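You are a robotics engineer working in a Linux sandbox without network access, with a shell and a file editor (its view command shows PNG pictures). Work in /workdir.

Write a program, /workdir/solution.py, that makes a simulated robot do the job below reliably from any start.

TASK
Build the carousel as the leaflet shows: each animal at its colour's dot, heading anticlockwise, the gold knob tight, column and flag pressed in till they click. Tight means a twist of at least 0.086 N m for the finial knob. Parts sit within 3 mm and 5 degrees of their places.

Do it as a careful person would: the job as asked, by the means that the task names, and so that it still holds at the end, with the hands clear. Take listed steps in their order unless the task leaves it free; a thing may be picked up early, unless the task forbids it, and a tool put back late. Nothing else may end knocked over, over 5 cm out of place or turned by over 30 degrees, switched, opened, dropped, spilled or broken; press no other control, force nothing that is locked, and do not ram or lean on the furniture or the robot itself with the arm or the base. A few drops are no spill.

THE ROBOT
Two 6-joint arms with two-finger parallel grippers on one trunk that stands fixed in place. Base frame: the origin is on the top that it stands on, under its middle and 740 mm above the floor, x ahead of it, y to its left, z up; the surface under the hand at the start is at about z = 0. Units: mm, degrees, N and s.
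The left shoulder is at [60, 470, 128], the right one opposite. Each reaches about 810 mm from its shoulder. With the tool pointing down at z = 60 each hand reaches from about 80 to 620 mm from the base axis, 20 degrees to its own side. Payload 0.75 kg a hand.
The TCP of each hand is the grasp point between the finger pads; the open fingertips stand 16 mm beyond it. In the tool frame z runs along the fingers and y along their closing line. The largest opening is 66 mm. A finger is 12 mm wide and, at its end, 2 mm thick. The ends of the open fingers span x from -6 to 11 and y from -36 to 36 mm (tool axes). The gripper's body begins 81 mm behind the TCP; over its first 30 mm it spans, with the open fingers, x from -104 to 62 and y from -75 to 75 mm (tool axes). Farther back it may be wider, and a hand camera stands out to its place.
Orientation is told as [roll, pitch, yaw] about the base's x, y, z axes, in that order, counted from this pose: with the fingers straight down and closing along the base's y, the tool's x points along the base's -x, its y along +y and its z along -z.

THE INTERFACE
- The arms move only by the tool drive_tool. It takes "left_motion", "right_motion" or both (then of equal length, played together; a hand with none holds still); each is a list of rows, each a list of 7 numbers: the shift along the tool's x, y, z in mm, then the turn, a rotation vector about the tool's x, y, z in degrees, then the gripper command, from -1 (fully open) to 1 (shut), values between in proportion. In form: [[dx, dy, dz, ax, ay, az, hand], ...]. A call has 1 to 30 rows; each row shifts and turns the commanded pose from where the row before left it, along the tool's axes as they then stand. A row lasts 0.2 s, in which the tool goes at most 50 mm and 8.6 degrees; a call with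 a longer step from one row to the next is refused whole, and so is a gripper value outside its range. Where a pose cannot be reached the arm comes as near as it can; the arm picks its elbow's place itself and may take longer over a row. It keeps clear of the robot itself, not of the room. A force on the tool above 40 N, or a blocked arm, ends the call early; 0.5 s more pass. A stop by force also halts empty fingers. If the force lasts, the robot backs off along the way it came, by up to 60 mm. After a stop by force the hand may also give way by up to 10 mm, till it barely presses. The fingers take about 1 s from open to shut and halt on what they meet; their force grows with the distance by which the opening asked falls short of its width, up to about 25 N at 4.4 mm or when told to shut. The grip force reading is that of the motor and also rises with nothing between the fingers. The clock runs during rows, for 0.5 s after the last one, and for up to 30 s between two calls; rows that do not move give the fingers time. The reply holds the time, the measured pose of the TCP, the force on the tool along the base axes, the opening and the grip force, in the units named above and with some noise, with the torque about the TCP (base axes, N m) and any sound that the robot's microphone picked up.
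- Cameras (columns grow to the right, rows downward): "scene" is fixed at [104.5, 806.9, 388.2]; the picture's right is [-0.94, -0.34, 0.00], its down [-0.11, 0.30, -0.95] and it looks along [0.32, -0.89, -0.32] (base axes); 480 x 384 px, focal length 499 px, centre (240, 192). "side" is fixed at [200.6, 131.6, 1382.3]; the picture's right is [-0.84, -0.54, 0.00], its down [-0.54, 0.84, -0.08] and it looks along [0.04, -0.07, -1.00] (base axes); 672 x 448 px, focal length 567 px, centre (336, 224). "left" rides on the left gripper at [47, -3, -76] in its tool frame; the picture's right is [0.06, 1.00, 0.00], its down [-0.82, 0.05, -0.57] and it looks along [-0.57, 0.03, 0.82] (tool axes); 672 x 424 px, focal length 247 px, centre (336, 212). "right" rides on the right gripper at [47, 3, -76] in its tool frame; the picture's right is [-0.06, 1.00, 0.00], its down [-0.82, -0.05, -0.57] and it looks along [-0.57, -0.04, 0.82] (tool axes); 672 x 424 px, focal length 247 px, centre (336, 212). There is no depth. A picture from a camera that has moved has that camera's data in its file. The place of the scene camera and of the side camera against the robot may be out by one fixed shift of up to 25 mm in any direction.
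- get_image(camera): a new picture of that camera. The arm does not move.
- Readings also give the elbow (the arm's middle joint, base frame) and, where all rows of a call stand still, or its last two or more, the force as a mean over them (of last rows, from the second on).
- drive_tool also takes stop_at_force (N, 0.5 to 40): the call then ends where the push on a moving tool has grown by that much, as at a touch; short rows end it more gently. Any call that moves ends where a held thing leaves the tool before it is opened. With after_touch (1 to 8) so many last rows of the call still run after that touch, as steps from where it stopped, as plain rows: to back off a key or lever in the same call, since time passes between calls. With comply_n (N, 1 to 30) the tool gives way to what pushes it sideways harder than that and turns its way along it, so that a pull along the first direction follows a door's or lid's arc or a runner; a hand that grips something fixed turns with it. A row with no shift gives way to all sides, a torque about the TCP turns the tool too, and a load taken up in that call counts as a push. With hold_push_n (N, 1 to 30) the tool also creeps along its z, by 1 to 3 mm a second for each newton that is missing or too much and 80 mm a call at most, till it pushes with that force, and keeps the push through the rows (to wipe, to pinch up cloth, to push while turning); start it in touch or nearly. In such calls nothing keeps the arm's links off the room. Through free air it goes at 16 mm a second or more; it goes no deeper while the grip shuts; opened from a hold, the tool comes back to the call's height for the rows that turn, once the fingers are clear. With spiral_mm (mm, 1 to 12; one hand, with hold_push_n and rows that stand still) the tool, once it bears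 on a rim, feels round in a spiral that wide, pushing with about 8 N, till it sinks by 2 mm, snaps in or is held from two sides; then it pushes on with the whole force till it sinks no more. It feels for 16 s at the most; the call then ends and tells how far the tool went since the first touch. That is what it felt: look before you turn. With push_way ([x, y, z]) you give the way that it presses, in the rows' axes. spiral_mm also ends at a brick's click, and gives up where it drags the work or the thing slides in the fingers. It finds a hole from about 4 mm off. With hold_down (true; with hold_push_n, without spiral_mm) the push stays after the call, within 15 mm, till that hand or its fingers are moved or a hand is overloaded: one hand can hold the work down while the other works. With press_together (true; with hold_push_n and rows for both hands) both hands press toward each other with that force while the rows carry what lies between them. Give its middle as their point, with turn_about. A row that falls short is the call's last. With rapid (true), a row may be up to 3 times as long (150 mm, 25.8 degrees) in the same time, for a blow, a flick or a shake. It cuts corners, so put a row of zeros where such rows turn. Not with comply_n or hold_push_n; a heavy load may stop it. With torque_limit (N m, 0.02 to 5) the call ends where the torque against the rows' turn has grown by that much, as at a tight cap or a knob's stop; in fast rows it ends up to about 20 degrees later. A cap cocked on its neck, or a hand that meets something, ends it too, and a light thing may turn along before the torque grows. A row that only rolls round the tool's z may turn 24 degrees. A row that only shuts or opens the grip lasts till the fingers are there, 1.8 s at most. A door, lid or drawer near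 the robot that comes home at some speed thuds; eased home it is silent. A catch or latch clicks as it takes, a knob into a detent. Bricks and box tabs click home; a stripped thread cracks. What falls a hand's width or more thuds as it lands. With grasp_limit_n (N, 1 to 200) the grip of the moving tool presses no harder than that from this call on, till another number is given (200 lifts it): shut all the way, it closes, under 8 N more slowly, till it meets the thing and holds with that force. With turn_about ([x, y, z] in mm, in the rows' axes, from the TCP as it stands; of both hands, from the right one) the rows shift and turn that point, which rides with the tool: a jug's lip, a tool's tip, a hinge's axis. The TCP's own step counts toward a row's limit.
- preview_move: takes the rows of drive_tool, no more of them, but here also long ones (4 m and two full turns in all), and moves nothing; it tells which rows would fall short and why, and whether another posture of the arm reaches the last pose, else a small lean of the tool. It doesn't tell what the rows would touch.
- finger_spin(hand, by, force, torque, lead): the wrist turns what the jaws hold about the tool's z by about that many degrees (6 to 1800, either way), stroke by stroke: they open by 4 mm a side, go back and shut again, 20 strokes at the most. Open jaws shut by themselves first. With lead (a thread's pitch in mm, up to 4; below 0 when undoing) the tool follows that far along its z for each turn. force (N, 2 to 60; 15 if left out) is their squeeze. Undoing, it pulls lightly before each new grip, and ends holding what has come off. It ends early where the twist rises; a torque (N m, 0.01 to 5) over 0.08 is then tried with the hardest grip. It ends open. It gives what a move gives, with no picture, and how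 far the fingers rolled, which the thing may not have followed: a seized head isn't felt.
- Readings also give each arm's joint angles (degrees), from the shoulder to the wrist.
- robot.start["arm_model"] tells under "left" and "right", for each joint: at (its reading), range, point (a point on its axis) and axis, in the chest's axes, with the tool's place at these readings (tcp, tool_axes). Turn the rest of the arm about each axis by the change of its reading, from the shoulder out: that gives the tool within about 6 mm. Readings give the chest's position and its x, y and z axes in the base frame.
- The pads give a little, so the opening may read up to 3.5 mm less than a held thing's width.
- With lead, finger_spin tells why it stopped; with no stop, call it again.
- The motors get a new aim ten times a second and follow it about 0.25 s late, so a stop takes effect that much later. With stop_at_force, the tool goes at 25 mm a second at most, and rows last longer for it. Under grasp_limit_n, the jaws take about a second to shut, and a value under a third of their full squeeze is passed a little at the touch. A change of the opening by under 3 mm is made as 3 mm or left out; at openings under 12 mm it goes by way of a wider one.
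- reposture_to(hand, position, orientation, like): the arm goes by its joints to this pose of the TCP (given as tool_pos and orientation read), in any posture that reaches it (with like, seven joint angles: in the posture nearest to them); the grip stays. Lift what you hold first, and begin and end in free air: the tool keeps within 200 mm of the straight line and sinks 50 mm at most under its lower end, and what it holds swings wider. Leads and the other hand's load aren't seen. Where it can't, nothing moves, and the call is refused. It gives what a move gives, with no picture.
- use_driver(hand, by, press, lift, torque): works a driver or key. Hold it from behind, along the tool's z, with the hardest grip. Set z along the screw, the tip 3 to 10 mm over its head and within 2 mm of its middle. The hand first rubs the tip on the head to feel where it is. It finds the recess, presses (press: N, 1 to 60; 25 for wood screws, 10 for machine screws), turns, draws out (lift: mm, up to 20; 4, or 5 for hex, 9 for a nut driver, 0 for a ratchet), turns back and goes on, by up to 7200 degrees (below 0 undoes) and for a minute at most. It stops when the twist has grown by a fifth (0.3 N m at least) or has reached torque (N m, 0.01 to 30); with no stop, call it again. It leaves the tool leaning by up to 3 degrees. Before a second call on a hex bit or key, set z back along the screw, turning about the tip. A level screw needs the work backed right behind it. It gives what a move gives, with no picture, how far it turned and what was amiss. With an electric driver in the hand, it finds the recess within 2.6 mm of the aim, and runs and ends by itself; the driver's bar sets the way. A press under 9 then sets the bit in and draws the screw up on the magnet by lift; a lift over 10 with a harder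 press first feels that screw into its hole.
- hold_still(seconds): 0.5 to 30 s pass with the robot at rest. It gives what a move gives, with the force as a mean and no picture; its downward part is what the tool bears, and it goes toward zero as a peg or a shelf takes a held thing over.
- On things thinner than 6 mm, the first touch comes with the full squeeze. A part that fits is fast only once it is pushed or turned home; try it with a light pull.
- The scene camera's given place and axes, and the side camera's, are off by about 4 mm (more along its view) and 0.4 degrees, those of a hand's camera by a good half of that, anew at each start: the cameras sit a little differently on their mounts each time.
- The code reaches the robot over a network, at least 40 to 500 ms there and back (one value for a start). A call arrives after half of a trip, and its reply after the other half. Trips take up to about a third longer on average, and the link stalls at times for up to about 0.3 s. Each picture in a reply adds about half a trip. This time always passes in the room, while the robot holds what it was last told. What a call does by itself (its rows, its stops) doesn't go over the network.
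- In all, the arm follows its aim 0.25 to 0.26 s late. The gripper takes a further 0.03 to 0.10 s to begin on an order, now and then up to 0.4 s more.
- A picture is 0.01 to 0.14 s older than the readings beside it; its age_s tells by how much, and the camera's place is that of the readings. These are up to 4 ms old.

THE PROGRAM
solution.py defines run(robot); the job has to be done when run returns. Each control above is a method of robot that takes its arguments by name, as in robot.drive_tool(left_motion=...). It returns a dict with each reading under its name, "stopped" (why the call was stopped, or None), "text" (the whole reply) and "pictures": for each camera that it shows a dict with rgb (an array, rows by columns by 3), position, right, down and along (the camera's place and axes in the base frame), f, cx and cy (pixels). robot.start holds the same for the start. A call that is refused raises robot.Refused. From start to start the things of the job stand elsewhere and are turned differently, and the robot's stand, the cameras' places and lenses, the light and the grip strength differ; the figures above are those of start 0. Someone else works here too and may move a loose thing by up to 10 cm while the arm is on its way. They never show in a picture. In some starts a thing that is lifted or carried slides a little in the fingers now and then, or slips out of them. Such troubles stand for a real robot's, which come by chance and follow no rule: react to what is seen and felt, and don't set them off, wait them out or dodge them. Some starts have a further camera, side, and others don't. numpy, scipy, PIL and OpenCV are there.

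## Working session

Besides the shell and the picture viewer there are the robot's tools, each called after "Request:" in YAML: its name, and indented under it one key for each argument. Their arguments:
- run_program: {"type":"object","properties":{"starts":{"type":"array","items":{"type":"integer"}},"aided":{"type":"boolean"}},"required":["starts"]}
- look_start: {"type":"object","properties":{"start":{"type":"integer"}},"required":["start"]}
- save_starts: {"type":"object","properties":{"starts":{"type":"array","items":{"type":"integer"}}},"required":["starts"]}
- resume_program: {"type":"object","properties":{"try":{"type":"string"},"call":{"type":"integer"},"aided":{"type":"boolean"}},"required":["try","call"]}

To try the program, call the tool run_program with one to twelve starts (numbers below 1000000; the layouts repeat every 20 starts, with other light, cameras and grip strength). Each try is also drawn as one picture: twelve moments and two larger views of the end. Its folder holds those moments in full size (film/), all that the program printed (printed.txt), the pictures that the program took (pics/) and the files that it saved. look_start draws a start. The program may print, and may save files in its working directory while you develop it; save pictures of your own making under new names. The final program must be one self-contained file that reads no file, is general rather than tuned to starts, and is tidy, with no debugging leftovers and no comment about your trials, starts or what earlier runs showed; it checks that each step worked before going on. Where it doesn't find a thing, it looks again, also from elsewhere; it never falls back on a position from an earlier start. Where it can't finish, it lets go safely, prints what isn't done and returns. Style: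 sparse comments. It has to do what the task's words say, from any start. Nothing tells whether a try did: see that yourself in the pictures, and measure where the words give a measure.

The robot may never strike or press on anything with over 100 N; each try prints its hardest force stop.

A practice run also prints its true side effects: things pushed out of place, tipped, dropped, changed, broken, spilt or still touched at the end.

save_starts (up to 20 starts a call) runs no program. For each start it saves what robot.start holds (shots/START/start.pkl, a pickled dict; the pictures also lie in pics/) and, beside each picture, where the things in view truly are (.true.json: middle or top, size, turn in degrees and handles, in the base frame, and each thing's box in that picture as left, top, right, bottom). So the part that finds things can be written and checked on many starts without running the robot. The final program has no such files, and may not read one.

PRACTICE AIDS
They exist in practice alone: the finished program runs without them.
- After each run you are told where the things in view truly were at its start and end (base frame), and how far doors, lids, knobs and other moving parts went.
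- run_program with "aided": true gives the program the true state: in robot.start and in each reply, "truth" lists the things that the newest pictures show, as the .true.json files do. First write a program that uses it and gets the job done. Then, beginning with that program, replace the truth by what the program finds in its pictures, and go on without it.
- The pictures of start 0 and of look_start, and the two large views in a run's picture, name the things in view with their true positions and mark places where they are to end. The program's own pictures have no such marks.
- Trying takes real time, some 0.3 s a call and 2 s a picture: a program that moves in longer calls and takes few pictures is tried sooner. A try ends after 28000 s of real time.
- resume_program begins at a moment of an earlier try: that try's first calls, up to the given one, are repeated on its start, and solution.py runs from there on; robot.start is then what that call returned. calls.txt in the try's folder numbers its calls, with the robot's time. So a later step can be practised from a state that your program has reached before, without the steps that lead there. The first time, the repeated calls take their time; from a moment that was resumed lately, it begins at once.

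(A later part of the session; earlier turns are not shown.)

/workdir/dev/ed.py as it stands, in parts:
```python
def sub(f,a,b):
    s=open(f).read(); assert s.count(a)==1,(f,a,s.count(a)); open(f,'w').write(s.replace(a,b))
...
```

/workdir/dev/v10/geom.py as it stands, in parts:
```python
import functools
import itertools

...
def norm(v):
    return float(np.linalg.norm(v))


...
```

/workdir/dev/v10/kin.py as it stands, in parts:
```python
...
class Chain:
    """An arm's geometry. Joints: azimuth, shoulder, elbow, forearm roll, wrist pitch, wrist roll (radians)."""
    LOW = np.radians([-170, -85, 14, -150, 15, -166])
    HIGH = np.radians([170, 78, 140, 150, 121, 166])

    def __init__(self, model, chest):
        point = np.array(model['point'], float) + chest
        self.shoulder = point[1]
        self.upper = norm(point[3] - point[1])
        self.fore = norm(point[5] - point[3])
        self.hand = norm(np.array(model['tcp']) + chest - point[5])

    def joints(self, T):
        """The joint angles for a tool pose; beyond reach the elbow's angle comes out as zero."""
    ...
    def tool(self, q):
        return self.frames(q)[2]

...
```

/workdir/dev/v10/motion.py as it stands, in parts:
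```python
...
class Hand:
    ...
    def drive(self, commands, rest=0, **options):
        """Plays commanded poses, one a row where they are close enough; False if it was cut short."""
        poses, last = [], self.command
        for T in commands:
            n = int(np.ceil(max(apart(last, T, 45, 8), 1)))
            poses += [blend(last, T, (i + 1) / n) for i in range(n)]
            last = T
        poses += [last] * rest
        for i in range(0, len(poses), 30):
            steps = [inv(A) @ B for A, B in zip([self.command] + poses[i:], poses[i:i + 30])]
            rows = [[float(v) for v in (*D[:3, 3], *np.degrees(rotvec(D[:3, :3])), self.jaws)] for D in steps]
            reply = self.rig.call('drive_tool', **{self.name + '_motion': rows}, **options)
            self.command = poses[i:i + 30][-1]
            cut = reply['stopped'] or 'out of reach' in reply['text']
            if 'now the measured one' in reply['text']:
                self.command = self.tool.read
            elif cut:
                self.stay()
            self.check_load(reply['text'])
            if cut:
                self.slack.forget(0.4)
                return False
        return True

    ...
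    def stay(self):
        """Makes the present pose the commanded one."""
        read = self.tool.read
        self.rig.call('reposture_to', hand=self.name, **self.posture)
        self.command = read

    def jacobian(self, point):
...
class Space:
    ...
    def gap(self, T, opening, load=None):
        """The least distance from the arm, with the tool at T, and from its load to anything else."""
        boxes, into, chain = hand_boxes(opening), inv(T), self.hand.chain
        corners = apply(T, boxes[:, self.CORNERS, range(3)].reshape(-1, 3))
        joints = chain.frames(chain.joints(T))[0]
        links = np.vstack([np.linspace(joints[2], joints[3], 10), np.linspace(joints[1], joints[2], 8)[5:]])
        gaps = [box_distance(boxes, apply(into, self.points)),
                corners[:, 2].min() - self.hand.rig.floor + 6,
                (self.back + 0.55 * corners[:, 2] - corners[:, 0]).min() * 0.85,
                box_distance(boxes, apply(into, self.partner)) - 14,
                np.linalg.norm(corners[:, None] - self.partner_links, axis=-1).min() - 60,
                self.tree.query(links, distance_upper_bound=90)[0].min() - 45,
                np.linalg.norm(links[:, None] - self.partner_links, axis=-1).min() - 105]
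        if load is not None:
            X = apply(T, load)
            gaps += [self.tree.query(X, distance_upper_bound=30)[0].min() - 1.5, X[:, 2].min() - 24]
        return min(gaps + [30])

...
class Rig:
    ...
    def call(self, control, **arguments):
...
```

```bash
cd /workdir/dev; export OMP_NUM_THREADS=1 OPENBLAS_NUM_THREADS=1; PYTHONPATH=. python3 - <<'E'
from ed import *
sub('motion.py',"""        links = np.vstack([np.linspace(joints[2], joints[3], 10), np.linspace(joints[1], joints[2], 8)[5:]])
""","""        upper_arm = np.linspace(joints[1], joints[2], 8)
        links = np.vstack([np.linspace(joints[2], joints[3], 10), upper_arm[5:]])
""")
sub('motion.py',"""                np.linalg.norm(corners[:, None] - self.partner_links, axis=-1).min() - 60,
""","""                np.linalg.norm(corners[:, None] - self.partner_links, axis=-1).min() - 60,
                np.linalg.norm(corners[:, None] - upper_arm[:5], axis=-1).min() - 65,
""")
sub('motion.py',"""        read = self.tool.read
        self.rig.call('reposture_to', hand=self.name, **self.posture)
        self.command = read
""","""        self.command = self.tool.read
        with contextlib.suppress(Trouble):
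            self.rig.call('reposture_to', hand=self.name, **self.posture)
""")
sub('geom.py',"import functools\n","import contextlib\nimport functools\n")
sub('kin.py',"LOW = np.radians([-170,","LOW = np.radians([-145,")
sub('kin.py',"HIGH = np.radians([170,","HIGH = np.radians([145,")
E
python3 build.py final /tmp/new.py; (SOL=/tmp/new.py timeout 550 python3 pc.py "range(20)" > /tmp/pc_new2.txt 2>&1 &); SOL=/tmp/new.py timeout 550 python3 mock.py 3 2>&1 | tail -8
```

```text
used once: ['run', '__len__']
idle in paint_at {'X'}
long: [] lines 2399 leftovers []
the carousel is built
layout 3 seed 0 t=1355 calls 820 cpu 97 seated 12 fast 3 knocks 0
```

```bash
cd /workdir/dev; sleep 200; wc -l /tmp/pc_new.txt /tmp/pc_new2.txt; diff /tmp/pc_new.txt /tmp/pc_new2.txt | cut -c1-220 | head -40; pgrep -fa pc.py; grep -n "def paint_at" -B3 -A6 /tmp/new.py | head -60
```

```text
  20 /tmp/pc_new.txt
  20 /tmp/pc_new2.txt
  40 total
146-            t = np.where(a * ta * ta + 2 * b * ta + c <= 0, ta, t)
147-            return np.where((t >= ta) & (t <= tb) & (t > 0), t, np.inf)
148-
149:    def paint_at(self, X):
150-        if not self.sectors:
151-            return self.paint
152-        count, first, width, paint = self.sectors
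153-        off = wrap(np.degrees(np.arctan2(X[:, 1], X[:, 0])) - first, 360 / count)
154-        return np.where(abs(off) < width / 2, paint, self.paint)
155-
--
207-        out[k] = np.where(self.mask[uv[..., 1], uv[..., 0]], t, np.inf).min(1)
208-        return out
209-
210:    def paint_at(self, X):
211-        return self.paint
212-
213-    def points(self):
214-        loop = self.loops[0]
215-        rim = np.vstack([np.linspace(a, b, int(norm(b - a) / 4) + 2)[1:] for a, b in zip(loop, np.roll(loop, -1, 0))])
216-        inner = np.argwhere(self.mask[::28, ::28])[:, ::-1] * 28 / self.FINE + self.lo[:2]
```

```bash
cd /workdir/dev; python3 build.py final; md5sum ../solution.py; mkdir -p v11; cp ../solution.py v11/solution_027.py; cp geom.py kin.py kit.py world.py motion.py sight.py plan.py task.py main.py head.py v11/
```

```text
used once: ['run', '__len__']
idle in paint_at {'X'}
long: [] lines 2399 leftovers []
5ee0124cd83a0f0a336b6b9a14be15ba  ../solution.py
```

Request:
run_program:
  starts: [241,223,225,249,230,234,236,239,224,228,231,220]

```text
start 241: the program ran to its end; ended at 1405 s after 835 calls; force stops 0; side effects: none; picture: runs/027_start241/film.png
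truly, at the start (base frame, mm): carousel plinth middle [322.0, 47.0, 20.0], turned -22.0 degrees; wooden elephant middle [242.0, 361.0, 37.0], turned -90.0 degrees; wooden tiger middle [242.0, 255.0, 37.0], turned -90.0 degrees; wooden turtle middle [307.0, 362.0, 33.0], turned -90.0 degrees; wooden tapir middle [307.0, 251.0, 36.0], turned -90.0 degrees; striped pole middle [392.0, 394.0, 63.0], turned 180.0 degrees; striped pole middle [392.0, 338.0, 63.0], turned 180.0 degrees; striped pole middle [392.0, 282.0, 63.0], turned 180.0 degrees; striped pole middle [392.0, 226.0, 63.0], turned 180.0 degrees; carousel canopy middle [347.0, -281.0, 24.0], turned -177.0 degrees; centre column middle [244.0, -167.0, 82.0], turned -97.0 degrees; finial knob middle [216.0, -245.0, 16.0], turned 173.0 degrees; pennant flag middle [216.0, -329.0, 28.0], turned -97.0 degrees; carousel parts tray middle [316.0, -257.0, 10.0], turned -97.0 degrees; carousel parts tray middle [322.0, 310.0, 13.0], turned -90.0 degrees; carousel leaflet middle [588.0, 42.0, 133.0], turned -93.0 degrees
truly, at the end (base frame, mm): carousel plinth middle [323.0, 45.0, 20.0], turned -23.0 degrees; wooden elephant middle [306.0, -7.0, 55.0], turned -23.0 degrees; wooden tiger middle [374.0, 24.0, 55.0], turned 67.0 degrees; wooden turtle middle [343.0, 97.0, 51.0], turned 157.0 degrees; wooden tapir middle [271.0, 63.0, 54.0], turned -113.0 degrees; striped pole middle [295.0, 115.0, 81.0], turned 143.0 degrees; striped pole middle [254.0, 17.0, 81.0], turned 142.0 degrees; striped pole middle [393.0, 73.0, 81.0], turned 151.0 degrees; striped pole middle [351.0, -24.0, 81.0], turned 165.0 degrees; carousel canopy middle [323.0, 45.0, 145.0], turned -113.0 degrees; centre column middle [323.0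, 45.0, 100.0], turned -113.0 degrees; finial knob middle [323.0, 45.0, 177.0], turned 180.0 degrees; pennant flag middle [322.0, 54.0, 206.0], turned 97.0 degrees; carousel parts tray middle [322.0, 310.0, 13.0], turned -90.0 degrees; carousel parts tray middle [316.0, -257.0, 10.0], turned -97.0 degrees
the carousel is built

start 223: the program ran to its end; ended at 1786 s after 958 calls; force stops 6, the hardest at 56 N; side effects: none; picture: runs/027_start223/film.png
truly, at the start (base frame, mm): carousel plinth middle [346.0, 40.0, 20.0], turned 75.0 degrees; wooden elephant middle [242.0, 361.0, 37.0], turned -90.0 degrees; wooden tiger middle [242.0, 255.0, 37.0], turned -90.0 degrees; wooden turtle middle [307.0, 362.0, 33.0], turned -90.0 degrees; wooden tapir middle [307.0, 251.0, 36.0], turned -90.0 degrees; striped pole middle [392.0, 394.0, 63.0], turned 180.0 degrees; striped pole middle [392.0, 338.0, 63.0], turned 180.0 degrees; striped pole middle [392.0, 282.0, 63.0], turned 180.0 degrees; striped pole middle [392.0, 226.0, 63.0], turned 180.0 degrees; carousel canopy middle [353.0, -274.0, 24.0], turned -166.0 degrees; centre column middle [230.0, -183.0, 82.0], turned -86.0 degrees; finial knob middle [218.0, -264.0, 16.0], turned -176.0 degrees; pennant flag middle [235.0, -347.0, 28.0], turned -86.0 degrees; carousel parts tray middle [322.0, 310.0, 13.0], turned -90.0 degrees; carousel parts tray middle [318.0, -256.0, 10.0], turned -86.0 degrees; carousel leaflet middle [589.0, 70.0, 133.0], turned -89.0 degrees
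truly, at the end (base frame, mm): carousel plinth middle [344.0, 38.0, 20.0], turned 75.0 degrees; wooden elephant middle [398.0, 28.0, 55.0], turned 76.0 degrees; wooden tiger middle [358.0, 91.0, 55.0], turned 165.0 degrees; wooden turtle middle [290.0, 49.0, 51.0], turned -105.0 degrees; wooden tapir middle [334.0, -16.0, 54.0], turned -15.0 degrees; striped pole middle [307.0, 103.0, 81.0], turned 131.0 degrees; striped pole middle [279.0, 1.0, 81.0], turned 137.0 degrees; striped pole middle [409.0, 75.0, 81.0], turned 134.0 degrees; striped pole middle [381.0, -27.0, 81.0], turned 179.0 degrees; carousel canopy middle [344.0, 37.0, 145.0], turned 164.0 degrees; centre column middle [344.0, 38.0, 100.0], turned -103.0 degrees; finial knob middle [344.0, 38.0, 177.0], turned 70.0 degrees; pennant flag middle [348.0, 46.0, 206.0], turned 61.0 degrees; carousel parts tray middle [322.0, 310.0, 13.0], turned -90.0 degrees; carousel parts tray middle [318.0, -256.0, 10.0], turned -85.0 degrees
trouble: the turtle is not where it was
trouble: the flag is not between the fingers
trouble: the flag is not between the fingers
trouble: the flag is not between the fingers
trouble: the flag is not between the fingers
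the carousel is built

start 225: the program ran to its end; ended at 1111 s after 814 calls; force stops 0; side effects: none; picture: runs/027_start225/film.png
truly, at the start (base frame, mm): carousel plinth middle [253.0, 78.0, 20.0], turned -15.0 degrees; wooden elephant middle [249.0, 404.0, 37.0], turned -89.0 degrees; wooden tiger middle [251.0, 299.0, 37.0], turned -89.0 degrees; wooden turtle middle [314.0, 408.0, 33.0], turned -89.0 degrees; wooden tapir middle [316.0, 296.0, 36.0], turned -89.0 degrees; striped pole middle [398.0, 441.0, 63.0], turned -179.0 degrees; striped pole middle [399.0, 385.0, 63.0], turned -179.0 degrees; striped pole middle [401.0, 329.0, 63.0], turned -179.0 degrees; striped pole middle [402.0, 273.0, 63.0], turned -179.0 degrees; carousel canopy middle [343.0, -229.0, 24.0], turned -170.0 degrees; centre column middle [227.0, -130.0, 82.0], turned -90.0 degrees; finial knob middle [209.0, -210.0, 16.0], turned -180.0 degrees; pennant flag middle [220.0, -294.0, 28.0], turned -90.0 degrees; carousel parts tray middle [309.0, -209.0, 10.0], turned -90.0 degrees; carousel parts tray middle [330.0, 356.0, 13.0], turned -89.0 degrees; carousel leaflet middle [588.0, 105.0, 133.0], turned -91.0 degrees
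truly, at the end (base frame, mm): carousel plinth middle [253.0, 74.0, 20.0], turned -14.0 degrees; wooden elephant middle [243.0, 19.0, 55.0], turned -15.0 degrees; wooden tiger middle [306.0, 60.0, 55.0], turned 75.0 degrees; wooden turtle middle [264.0, 127.0, 51.0], turned 166.0 degrees; wooden tapir middle [198.0, 84.0, 54.0], turned -105.0 degrees; striped pole middle [215.0, 138.0, 81.0], turned 132.0 degrees; striped pole middle [317.0, 111.0, 81.0], turned 113.0 degrees; striped pole middle [188.0, 36.0, 81.0], turned 134.0 degrees; striped pole middle [291.0, 9.0, 81.0], turned 62.0 degrees; carousel canopy middle [253.0, 73.0, 145.0], turned -105.0 degrees; centre column middle [253.0, 74.0, 100.0], turned -104.0 degrees; finial knob middle [253.0, 74.0, 177.0], turned -175.0 degrees; pennant flag middle [250.0, 82.0, 206.0], turned 106.0 degrees; carousel parts tray middle [330.0, 356.0, 13.0], turned -89.0 degrees; carousel parts tray middle [310.0, -209.0, 10.0], turned -90.0 degrees
the carousel is built

start 249: the program ran to its end; ended at 1370 s after 913 calls; force stops 0; side effects: none; picture: runs/027_start249/film.png
truly, at the start (base frame, mm): carousel plinth middle [340.0, 36.0, 20.0], turned 36.0 degrees; wooden elephant middle [242.0, 361.0, 37.0], turned -90.0 degrees; wooden tiger middle [242.0, 255.0, 37.0], turned -90.0 degrees; wooden turtle middle [307.0, 362.0, 33.0], turned -90.0 degrees; wooden tapir middle [307.0, 251.0, 36.0], turned -90.0 degrees; striped pole middle [392.0, 394.0, 63.0], turned 180.0 degrees; striped pole middle [392.0, 338.0, 63.0], turned 180.0 degrees; striped pole middle [392.0, 282.0, 63.0], turned 180.0 degrees; striped pole middle [392.0, 226.0, 63.0], turned 180.0 degrees; carousel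 canopy middle [345.0, -275.0, 24.0], turned -171.0 degrees; centre column middle [230.0, -173.0, 82.0], turned -91.0 degrees; finial knob middle [211.0, -253.0, 16.0], turned 179.0 degrees; pennant flag middle [220.0, -337.0, 28.0], turned -91.0 degrees; carousel parts tray middle [322.0, 310.0, 13.0], turned -90.0 degrees; carousel parts tray middle [311.0, -254.0, 10.0], turned -91.0 degrees; carousel leaflet middle [593.0, -16.0, 133.0], turned -91.0 degrees
truly, at the end (base frame, mm): carousel plinth middle [335.0, 35.0, 20.0], turned 36.0 degrees; wooden elephant middle [370.0, -6.0, 55.0], turned 36.0 degrees; wooden tiger middle [379.0, 68.0, 55.0], turned 125.0 degrees; wooden turtle middle [301.0, 79.0, 51.0], turned -144.0 degrees; wooden tapir middle [292.0, 0.0, 54.0], turned -54.0 degrees; striped pole middle [347.0, 109.0, 81.0], turned 139.0 degrees; striped pole middle [261.0, 48.0, 81.0], turned 130.0 degrees; striped pole middle [409.0, 23.0, 81.0], turned 94.0 degrees; striped pole middle [322.0, -39.0, 81.0], turned -180.0 degrees; carousel canopy middle [334.0, 35.0, 145.0], turned -144.0 degrees; centre column middle [335.0, 35.0, 100.0], turned -146.0 degrees; finial knob middle [335.0, 35.0, 177.0], turned -78.0 degrees; pennant flag middle [334.0, 44.0, 206.0], turned 94.0 degrees; carousel parts tray middle [322.0, 310.0, 13.0], turned -90.0 degrees; carousel parts tray middle [311.0, -254.0, 10.0], turned -91.0 degrees
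the carousel is built

start 230: the program ran to its end; ended at 1104 s after 812 calls; force stops 0; side effects: none; picture: runs/027_start230/film.png
truly, at the start (base frame, mm): carousel plinth middle [248.0, -52.0, 20.0], turned -15.0 degrees; wooden elephant middle [242.0, 261.0, 37.0], turned -90.0 degrees; wooden tiger middle [242.0, 155.0, 37.0], turned -90.0 degrees; wooden turtle middle [307.0, 262.0, 33.0], turned -90.0 degrees; wooden tapir middle [307.0, 151.0, 36.0], turned -90.0 degrees; striped pole middle [392.0, 294.0, 63.0], turned 180.0 degrees; striped pole middle [392.0, 238.0, 63.0], turned 180.0 degrees; striped pole middle [392.0, 182.0, 63.0], turned 180.0 degrees; striped pole middle [392.0, 126.0, 63.0], turned 180.0 degrees; carousel canopy middle [360.0, -386.0, 24.0], turned -175.0 degrees; centre column middle [254.0, -276.0, 82.0], turned -95.0 degrees; finial knob middle [228.0, -354.0, 16.0], turned 175.0 degrees; pennant flag middle [231.0, -438.0, 28.0], turned -95.0 degrees; carousel parts tray middle [328.0, -363.0, 10.0], turned -95.0 degrees; carousel parts tray middle [322.0, 210.0, 13.0], turned -90.0 degrees; carousel leaflet middle [593.0, -87.0, 133.0], turned -92.0 degrees
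truly, at the end (base frame, mm): carousel plinth middle [248.0, -60.0, 20.0], turned -15.0 degrees; wooden elephant middle [238.0, -114.0, 55.0], turned -15.0 degrees; wooden tiger middle [301.0, -74.0, 55.0], turned 75.0 degrees; wooden turtle middle [260.0, -6.0, 51.0], turned 164.0 degrees; wooden tapir middle [194.0, -49.0, 54.0], turned -105.0 degrees; striped pole middle [212.0, 6.0, 81.0], turned 135.0 degrees; striped pole middle [314.0, -23.0, 81.0], turned 121.0 degrees; striped pole middle [183.0, -97.0, 81.0], turned 134.0 degrees; striped pole middle [285.0, -125.0, 81.0], turned -133.0 degrees; carousel canopy middle [249.0, -60.0, 145.0], turned -106.0 degrees; centre column middle [248.0, -60.0, 100.0], turned -104.0 degrees; finial knob middle [248.0, -60.0, 177.0], turned -172.0 degrees; pennant flag middle [254.0, -53.0, 206.0], turned 52.0 degrees; carousel parts tray middle [328.0, -363.0, 10.0], turned -95.0 degrees; carousel parts tray middle [322.0, 210.0, 13.0], turned -90.0 degrees
the carousel is built

start 234: the program ran to its end; ended at 1417 s after 892 calls; force stops 0; side effects: none; picture: runs/027_start234/film.png
truly, at the start (base frame, mm): carousel plinth middle [349.0, 41.0, 20.0], turned 152.0 degrees; wooden elephant middle [249.0, 352.0, 37.0], turned -91.0 degrees; wooden tiger middle [248.0, 247.0, 37.0], turned -91.0 degrees; wooden turtle middle [314.0, 353.0, 33.0], turned -91.0 degrees; wooden tapir middle [313.0, 242.0, 36.0], turned -91.0 degrees; striped pole middle [399.0, 384.0, 63.0], turned 179.0 degrees; striped pole middle [399.0, 328.0, 63.0], turned 179.0 degrees; striped pole middle [398.0, 272.0, 63.0], turned 179.0 degrees; striped pole middle [397.0, 216.0, 63.0], turned 179.0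 degrees; carousel canopy middle [332.0, -271.0, 24.0], turned -174.0 degrees; centre column middle [224.0, -162.0, 82.0], turned -94.0 degrees; finial knob middle [200.0, -241.0, 16.0], turned 176.0 degrees; pennant flag middle [204.0, -325.0, 28.0], turned -94.0 degrees; carousel parts tray middle [328.0, 301.0, 13.0], turned -91.0 degrees; carousel parts tray middle [299.0, -248.0, 10.0], turned -94.0 degrees; carousel leaflet middle [589.0, -1.0, 133.0], turned -88.0 degrees
truly, at the end (base frame, mm): carousel plinth middle [348.0, 39.0, 20.0], turned 151.0 degrees; wooden elephant middle [371.0, 89.0, 55.0], turned 151.0 degrees; wooden tiger middle [300.0, 65.0, 55.0], turned -119.0 degrees; wooden turtle middle [324.0, -11.0, 51.0], turned -29.0 degrees; wooden tapir middle [398.0, 15.0, 54.0], turned 61.0 degrees; striped pole middle [327.0, 110.0, 81.0], turned 137.0 degrees; striped pole middle [276.0, 18.0, 81.0], turned 140.0 degrees; striped pole middle [420.0, 59.0, 81.0], turned 105.0 degrees; striped pole middle [368.0, -34.0, 81.0], turned 153.0 degrees; carousel canopy middle [348.0, 39.0, 145.0], turned -30.0 degrees; centre column middle [348.0, 39.0, 100.0], turned -120.0 degrees; finial knob middle [348.0, 39.0, 177.0], turned -67.0 degrees; pennant flag middle [348.0, 48.0, 206.0], turned 90.0 degrees; carousel parts tray middle [299.0, -248.0, 10.0], turned -94.0 degrees; carousel parts tray middle [329.0, 301.0, 13.0], turned -91.0 degrees
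the carousel is built

start 236: the program ran to its end; ended at 1171 s after 812 calls; force stops 0; side effects: none; picture: runs/027_start236/film.png
truly, at the start (base frame, mm): carousel plinth middle [322.0, 4.0, 20.0], turned -164.0 degrees; wooden elephant middle [257.0, 358.0, 37.0], turned -90.0 degrees; wooden tiger middle [258.0, 252.0, 37.0], turned -90.0 degrees; wooden turtle middle [322.0, 360.0, 33.0], turned -90.0 degrees; wooden tapir middle [323.0, 248.0, 36.0], turned -90.0 degrees; striped pole middle [407.0, 392.0, 63.0], turned -180.0 degrees; striped pole middle [407.0, 336.0, 63.0], turned -180.0 degrees; striped pole middle [408.0, 280.0, 63.0], turned -180.0 degrees; striped pole middle [408.0, 224.0, 63.0], turned -180.0 degrees; carousel canopy middle [356.0, -270.0, 24.0], turned -170.0 degrees; centre column middle [240.0, -170.0, 82.0], turned -90.0 degrees; finial knob middle [222.0, -250.0, 16.0], turned 180.0 degrees; pennant flag middle [232.0, -334.0, 28.0], turned -90.0 degrees; carousel parts tray middle [322.0, -250.0, 10.0], turned -90.0 degrees; carousel parts tray middle [337.0, 307.0, 13.0], turned -90.0 degrees; carousel leaflet middle [587.0, 35.0, 133.0], turned -92.0 degrees
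truly, at the end (base frame, mm): carousel plinth middle [320.0, 3.0, 20.0], turned -166.0 degrees; wooden elephant middle [303.0, 56.0, 55.0], turned -167.0 degrees; wooden tiger middle [267.0, -10.0, 55.0], turned -76.0 degrees; wooden turtle middle [336.0, -50.0, 51.0], turned 13.0 degrees; wooden tapir middle [373.0, 21.0, 54.0], turned 104.0 degrees; striped pole middle [256.0, 42.0, 81.0], turned 129.0 degrees; striped pole middle [359.0, 68.0, 81.0], turned 130.0 degrees; striped pole middle [281.0, -61.0, 81.0], turned 179.0 degrees; striped pole middle [384.0, -36.0, 81.0], turned 134.0 degrees; carousel canopy middle [320.0, 3.0, 145.0], turned -167.0 degrees; centre column middle [320.0, 3.0, 100.0], turned -78.0 degrees; finial knob middle [320.0, 3.0, 177.0], turned -176.0 degrees; pennant flag middle [326.0, 10.0, 206.0], turned 51.0 degrees; carousel parts tray middle [337.0, 308.0, 13.0], turned -90.0 degrees; carousel parts tray middle [322.0, -250.0, 10.0], turned -90.0 degrees
trouble: the tiger does not go home
the carousel is built

start 239: the program ran to its end; ended at 1371 s after 883 calls; force stops 0; side effects: none; picture: runs/027_start239/film.png
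truly, at the start (base frame, mm): carousel plinth middle [275.0, 33.0, 20.0], turned -79.0 degrees; wooden elephant middle [246.0, 346.0, 37.0], turned -92.0 degrees; wooden tiger middle [243.0, 240.0, 37.0], turned -92.0 degrees; wooden turtle middle [311.0, 346.0, 33.0], turned -92.0 degrees; wooden tapir middle [308.0, 234.0, 36.0], turned -92.0 degrees; striped pole middle [396.0, 375.0, 63.0], turned 178.0 degrees; striped pole middle [395.0, 319.0, 63.0], turned 178.0 degrees; striped pole middle [394.0, 263.0, 63.0], turned 178.0 degrees; striped pole middle [392.0, 207.0, 63.0], turned 178.0 degrees; carousel canopy middle [348.0, -260.0, 24.0], turned -162.0 degrees; centre column middle [220.0, -176.0, 82.0], turned -82.0 degrees; finial knob middle [212.0, -257.0, 16.0], turned -172.0 degrees; pennant flag middle [233.0, -339.0, 28.0], turned -82.0 degrees; carousel parts tray middle [311.0, -244.0, 10.0], turned -82.0 degrees; carousel parts tray middle [324.0, 293.0, 13.0], turned -92.0 degrees; carousel leaflet middle [584.0, 44.0, 133.0], turned -92.0 degrees
truly, at the end (base frame, mm): carousel plinth middle [275.0, 31.0, 20.0], turned -79.0 degrees; wooden elephant middle [222.0, 16.0, 55.0], turned -79.0 degrees; wooden tiger middle [285.0, -23.0, 55.0], turned 11.0 degrees; wooden turtle middle [328.0, 44.0, 51.0], turned 101.0 degrees; wooden tapir middle [259.0, 84.0, 54.0], turned -169.0 degrees; striped pole middle [212.0, 72.0, 81.0], turned 131.0 degrees; striped pole middle [316.0, 93.0, 81.0], turned 132.0 degrees; striped pole middle [233.0, -32.0, 81.0], turned 162.0 degrees; striped pole middle [337.0, -11.0, 81.0], turned 87.0 degrees; carousel canopy middle [275.0, 31.0, 145.0], turned -169.0 degrees; centre column middle [275.0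, 31.0, 100.0], turned -79.0 degrees; finial knob middle [275.0, 31.0, 177.0], turned -131.0 degrees; pennant flag middle [277.0, 39.0, 206.0], turned 71.0 degrees; carousel parts tray middle [323.0, 293.0, 13.0], turned -92.0 degrees; carousel parts tray middle [311.0, -245.0, 10.0], turned -82.0 degrees
trouble: the tapir is not where it was
trouble: the knob is not where it was
the carousel is built

start 224: the program ran to its end; ended at 1291 s after 861 calls; force stops 0; side effects: none; picture: runs/027_start224/film.png
truly, at the start (base frame, mm): carousel plinth middle [290.0, 69.0, 20.0], turned 105.0 degrees; wooden elephant middle [242.0, 411.0, 37.0], turned -90.0 degrees; wooden tiger middle [242.0, 305.0, 37.0], turned -90.0 degrees; wooden turtle middle [307.0, 412.0, 33.0], turned -90.0 degrees; wooden tapir middle [307.0, 301.0, 36.0], turned -90.0 degrees; striped pole middle [392.0, 444.0, 63.0], turned 180.0 degrees; striped pole middle [392.0, 388.0, 63.0], turned 180.0 degrees; striped pole middle [392.0, 332.0, 63.0], turned 180.0 degrees; striped pole middle [392.0, 276.0, 63.0], turned 180.0 degrees; carousel canopy middle [347.0, -207.0, 24.0], turned -168.0 degrees; centre column middle [228.0, -111.0, 82.0], turned -88.0 degrees; finial knob middle [213.0, -191.0, 16.0], turned -178.0 degrees; pennant flag middle [225.0, -275.0, 28.0], turned -88.0 degrees; carousel parts tray middle [313.0, -188.0, 10.0], turned -88.0 degrees; carousel parts tray middle [322.0, 360.0, 13.0], turned -90.0 degrees; carousel leaflet middle [586.0, 80.0, 133.0], turned -87.0 degrees
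truly, at the end (base frame, mm): carousel plinth middle [287.0, 65.0, 20.0], turned 106.0 degrees; wooden elephant middle [338.0, 85.0, 55.0], turned 106.0 degrees; wooden tiger middle [271.0, 118.0, 55.0], turned -164.0 degrees; wooden turtle middle [235.0, 47.0, 51.0], turned -74.0 degrees; wooden tapir middle [306.0, 13.0, 54.0], turned 17.0 degrees; striped pole middle [221.0, 101.0, 81.0], turned 132.0 degrees; striped pole middle [323.0, 131.0, 81.0], turned 148.0 degrees; striped pole middle [251.0, -1.0, 81.0], turned 155.0 degrees; striped pole middle [352.0, 29.0, 81.0], turned 60.0 degrees; carousel canopy middle [287.0, 64.0, 145.0], turned -165.0 degrees; centre column middle [287.0, 65.0, 100.0], turned -74.0 degrees; finial knob middle [287.0, 65.0, 177.0], turned 158.0 degrees; pennant flag middle [284.0, 74.0, 206.0], turned 105.0 degrees; carousel parts tray middle [322.0, 360.0, 13.0], turned -90.0 degrees; carousel parts tray middle [313.0, -188.0, 10.0], turned -88.0 degrees
the carousel is built

start 228: the program ran to its end; ended at 1276 s after 938 calls; force stops 0; side effects: none; picture: runs/027_start228/film.png
truly, at the start (base frame, mm): carousel plinth middle [353.0, 15.0, 20.0], turned 86.0 degrees; wooden elephant middle [254.0, 337.0, 37.0], turned -93.0 degrees; wooden tiger middle [248.0, 231.0, 37.0], turned -93.0 degrees; wooden turtle middle [319.0, 335.0, 33.0], turned -93.0 degrees; wooden tapir middle [313.0, 224.0, 36.0], turned -93.0 degrees; striped pole middle [405.0, 362.0, 63.0], turned 177.0 degrees; striped pole middle [402.0, 306.0, 63.0], turned 177.0 degrees; striped pole middle [399.0, 250.0, 63.0], turned 177.0 degrees; striped pole middle [396.0, 194.0, 63.0], turned 177.0 degrees; carousel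 canopy middle [347.0, -288.0, 24.0], turned -178.0 degrees; centre column middle [245.0, -174.0, 82.0], turned -98.0 degrees; finial knob middle [217.0, -250.0, 16.0], turned 172.0 degrees; pennant flag middle [216.0, -335.0, 28.0], turned -98.0 degrees; carousel parts tray middle [331.0, 282.0, 13.0], turned -93.0 degrees; carousel parts tray middle [316.0, -264.0, 10.0], turned -98.0 degrees; carousel leaflet middle [588.0, 31.0, 133.0], turned -88.0 degrees
truly, at the end (base frame, mm): carousel plinth middle [351.0, 9.0, 20.0], turned 85.0 degrees; wooden elephant middle [407.0, 9.0, 55.0], turned 85.0 degrees; wooden tiger middle [355.0, 64.0, 55.0], turned 176.0 degrees; wooden turtle middle [296.0, 11.0, 51.0], turned -94.0 degrees; wooden tapir middle [351.0, -46.0, 54.0], turned -5.0 degrees; striped pole middle [303.0, 67.0, 81.0], turned 132.0 degrees; striped pole middle [409.0, 57.0, 81.0], turned 146.0 degrees; striped pole middle [294.0, -39.0, 81.0], turned 147.0 degrees; striped pole middle [399.0, -48.0, 81.0], turned 142.0 degrees; carousel canopy middle [351.0, 9.0, 145.0], turned 174.0 degrees; centre column middle [351.0, 9.0, 100.0], turned -96.0 degrees; finial knob middle [351.0, 9.0, 177.0], turned 110.0 degrees; pennant flag middle [350.0, 18.0, 206.0], turned 99.0 degrees; carousel parts tray middle [316.0, -264.0, 10.0], turned -98.0 degrees; carousel parts tray middle [331.0, 282.0, 13.0], turned -93.0 degrees
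trouble: the flag does not show over its place
the carousel is built

start 231: the program ran to its end; ended at 1433 s after 817 calls; force stops 0; side effects: none; picture: runs/027_start231/film.png
truly, at the start (base frame, mm): carousel plinth middle [200.0, 91.0, 20.0], turned -99.0 degrees; wooden elephant middle [211.0, 400.0, 37.0], turned -91.0 degrees; wooden tiger middle [209.0, 294.0, 37.0], turned -91.0 degrees; wooden turtle middle [276.0, 400.0, 33.0], turned -91.0 degrees; wooden tapir middle [273.0, 289.0, 36.0], turned -91.0 degrees; striped pole middle [361.0, 430.0, 63.0], turned 179.0 degrees; striped pole middle [360.0, 374.0, 63.0], turned 179.0 degrees; striped pole middle [359.0, 318.0, 63.0], turned 179.0 degrees; striped pole middle [358.0, 262.0, 63.0], turned 179.0 degrees; carousel canopy middle [284.0, -224.0, 24.0], turned -170.0 degrees; centre column middle [168.0, -124.0, 82.0], turned -90.0 degrees; finial knob middle [150.0, -204.0, 16.0], turned -180.0 degrees; pennant flag middle [161.0, -288.0, 28.0], turned -90.0 degrees; carousel parts tray middle [250.0, -204.0, 10.0], turned -90.0 degrees; carousel leaflet middle [547.0, 80.0, 133.0], turned -90.0 degrees; carousel parts tray middle [290.0, 348.0, 13.0], turned -91.0 degrees
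truly, at the end (base frame, mm): carousel plinth middle [199.0, 88.0, 20.0], turned -99.0 degrees; wooden elephant middle [144.0, 92.0, 55.0], turned -99.0 degrees; wooden tiger middle [191.0, 34.0, 55.0], turned -9.0 degrees; wooden turtle middle [254.0, 82.0, 51.0], turned 80.0 degrees; wooden tapir middle [204.0, 143.0, 54.0], turned 171.0 degrees; striped pole middle [155.0, 149.0, 81.0], turned 122.0 degrees; striped pole middle [260.0, 132.0, 81.0], turned 127.0 degrees; striped pole middle [138.0, 44.0, 81.0], turned 127.0 degrees; striped pole middle [243.0, 28.0, 81.0], turned 127.0 degrees; carousel canopy middle [199.0, 89.0, 145.0], turned 170.0 degrees; centre column middle [199.0, 88.0, 100.0], turned -101.0 degrees; finial knob middle [199.0, 88.0, 177.0], turned 45.0 degrees; pennant flag middle [196.0, 97.0, 206.0], turned 111.0 degrees; carousel parts tray middle [290.0, 348.0, 13.0], turned -91.0 degrees; carousel parts tray middle [250.0, -204.0, 10.0], turned -90.0 degrees; carousel leaflet middle [547.0, 80.0, 133.0], turned -90.0 degrees
the carousel is built

start 220: the program ran to its end; ended at 1177 s after 811 calls; force stops 0; side effects: none; picture: runs/027_start220/film.png
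truly, at the start (base frame, mm): carousel plinth middle [298.0, 32.0, 20.0], turned 169.0 degrees; wooden elephant middle [254.0, 356.0, 37.0], turned -92.0 degrees; wooden tiger middle [249.0, 250.0, 37.0], turned -92.0 degrees; wooden turtle middle [319.0, 355.0, 33.0], turned -92.0 degrees; wooden tapir middle [314.0, 244.0, 36.0], turned -92.0 degrees; striped pole middle [405.0, 383.0, 63.0], turned 178.0 degrees; striped pole middle [403.0, 327.0, 63.0], turned 178.0 degrees; striped pole middle [400.0, 271.0, 63.0], turned 178.0 degrees; striped pole middle [398.0, 215.0, 63.0], turned 178.0 degrees; carousel canopy middle [354.0, -298.0, 24.0], turned -177.0 degrees; centre column middle [251.0, -185.0, 82.0], turned -97.0 degrees; finial knob middle [223.0, -262.0, 16.0], turned 173.0 degrees; pennant flag middle [224.0, -347.0, 28.0], turned -97.0 degrees; carousel parts tray middle [323.0, -274.0, 10.0], turned -97.0 degrees; carousel parts tray middle [332.0, 302.0, 13.0], turned -92.0 degrees; carousel leaflet middle [595.0, 15.0, 133.0], turned -91.0 degrees
truly, at the end (base frame, mm): carousel plinth middle [290.0, 31.0, 20.0], turned 168.0 degrees; wooden elephant middle [298.0, 85.0, 55.0], turned 168.0 degrees; wooden tiger middle [236.0, 42.0, 55.0], turned -102.0 degrees; wooden turtle middle [281.0, -23.0, 51.0], turned -12.0 degrees; wooden tapir middle [345.0, 23.0, 54.0], turned 77.0 degrees; striped pole middle [250.0, 94.0, 81.0], turned 117.0 degrees; striped pole middle [353.0, 71.0, 81.0], turned 143.0 degrees; striped pole middle [227.0, -9.0, 81.0], turned 133.0 degrees; striped pole middle [331.0, -32.0, 81.0], turned 128.0 degrees; carousel canopy middle [290.0, 31.0, 145.0], turned 168.0 degrees; centre column middle [290.0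, 31.0, 100.0], turned -100.0 degrees; finial knob middle [290.0, 31.0, 177.0], turned 172.0 degrees; pennant flag middle [294.0, 39.0, 206.0], turned 62.0 degrees; carousel parts tray middle [323.0, -274.0, 10.0], turned -97.0 degrees; carousel parts tray middle [332.0, 302.0, 13.0], turned -92.0 degrees
the carousel is built
```

```bash
cd /workdir; md5sum solution.py; cat dev/chk.py; head -c 900 /tmp/e022.txt; ls runs/027_start223 runs/027_start223/film; ls runs/027_start223/pics | wc -l; cat runs/027_start223/printed.txt | tail -20; head -5 runs/027_start223/calls.txt
```

```text
5ee0124cd83a0f0a336b6b9a14be15ba  solution.py
"end poses (copied from the run's reply) against the seats: name: plinth, elephant, tiger, turtle, tapir, 4 poles, canopy, column, knob, flag"
import sys,numpy as np
def rz(d): a=np.radians(d); return np.array([[np.cos(a),-np.sin(a)],[np.sin(a),np.cos(a)]])
w=lambda d,p=360:(d+p/2)%p-p/2
for line in open(sys.argv[1]):
    n,rest=line.split(':'); R=[list(map(float,x.split())) for x in rest.split(';')]
    p=np.array(R[0][:2]); y=R[0][3]; out=[]
    loc=lambda r:rz(-y)@(np.array(r[:2])-p)
    for name,r,k,z in zip(('ele','tig','tur','tap'),R[1:5],(3,0,1,2),(55,55,51,54)):
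        l=rz(-90*k)@loc(r); out.append('%s r%.0f t%.0f z%+.0f y%+.0f'%(name,l[0]-55,l[1],r[2]-z,w(r[3]-y-90*k-90)))
    pe=[min(np.hypot(*(loc(r)-rz(90*k+45)@[75,0])) for k in range(4)) for r in R[5:9]]
    c,col,kn,fl=R[9:13]; fo=np.array(fl[:2])-rz(fl[3])@[8.8,0]
    print(n,'|'.join(out),'| poles %.1f z%+.0f'%(max(pe),max(r[2] for r in R[5:9])-81),'| can %.1f z%+.0f y%+.0f'%(np.hypot(*loc(c)),c[2]-145,w(c[3]-y,90)),'| col %.1f z%+.0f y%+.0f'%(np.hypot(*loc(col)),col[2]-100,w(col[3]-y,90)),'| knob %.1f z%+.0f'%(np.hypot(*loc(kn)),kn[2]-177),'| flag %.1f z%+.0f'%(np.hypot(*(fo-p)),fl[2]-206))
200:298 21 20 168;306 75 55 168;245 32 55 -103;289 -34 51 -12;353 12 54 78;258 84 81;362 61 81;235 -20 81;339 -42 81;299 20 145 168;298 21 100 -104;298 21 177;303 28 206 61
202:369 14 20 -30;345 -35 55 -30;416 -13 55 60;394 64 51 150;319 38 54 -120;349 87 81;296 -5 81;441 34 81;388 -58 81;368 14 145 -121;369 14 100 -121;369 14 177;369 23 206 90
204:288 68 20 104;341 85 55 103;275 122 55 -166;236 53 51 -76;305 16 54 13;224 108 81;328 132 81;248 4 81;352 29 81;288 68 145 -78;288 68 100 -76;288 68 177;286 77 206 105
206:291 48 20 74;345 37 55 74;306 101 55 164;238 61 51 -106;280 -6 54 -16;255 114 81;225 12 81;357 84 81;327 -18 81;291 48 145 -107;291 48 100 -108;291 48 177;296 56 206 59
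207:311 75 20 -169;296 129 55 -169;257 65 55 -79;323 22 51 10;364 89 54 101;249 117 81;353 137 81;269 13 81;373 33 81;311 76 145 100;311 75 100 -80;311 75 177;317 81 206 43
208:351 11 20 85;406 11 55 86;356 6runs/027_start223:
calls.txt
film
film.png
pics
printed.txt
solution.py

runs/027_start223/film:
00_0s.png
01_68s.png
02_106s.png
03_176s.png
04_278s.png
05_384s.png
06_609s.png
07_811s.png
08_1008s.png
09_1242s.png
10_1456s.png
11_1786s.png
410
trouble: the turtle is not where it was
trouble: the flag is not between the fingers
trouble: the flag is not between the fingers
trouble: the flag is not between the fingers
trouble: the flag is not between the fingers
the carousel is built
1 3.0 s drive_tool
2 7.0 s drive_tool
3 7.5 s get_image
4 11.2 s drive_tool
5 11.7 s get_image
```

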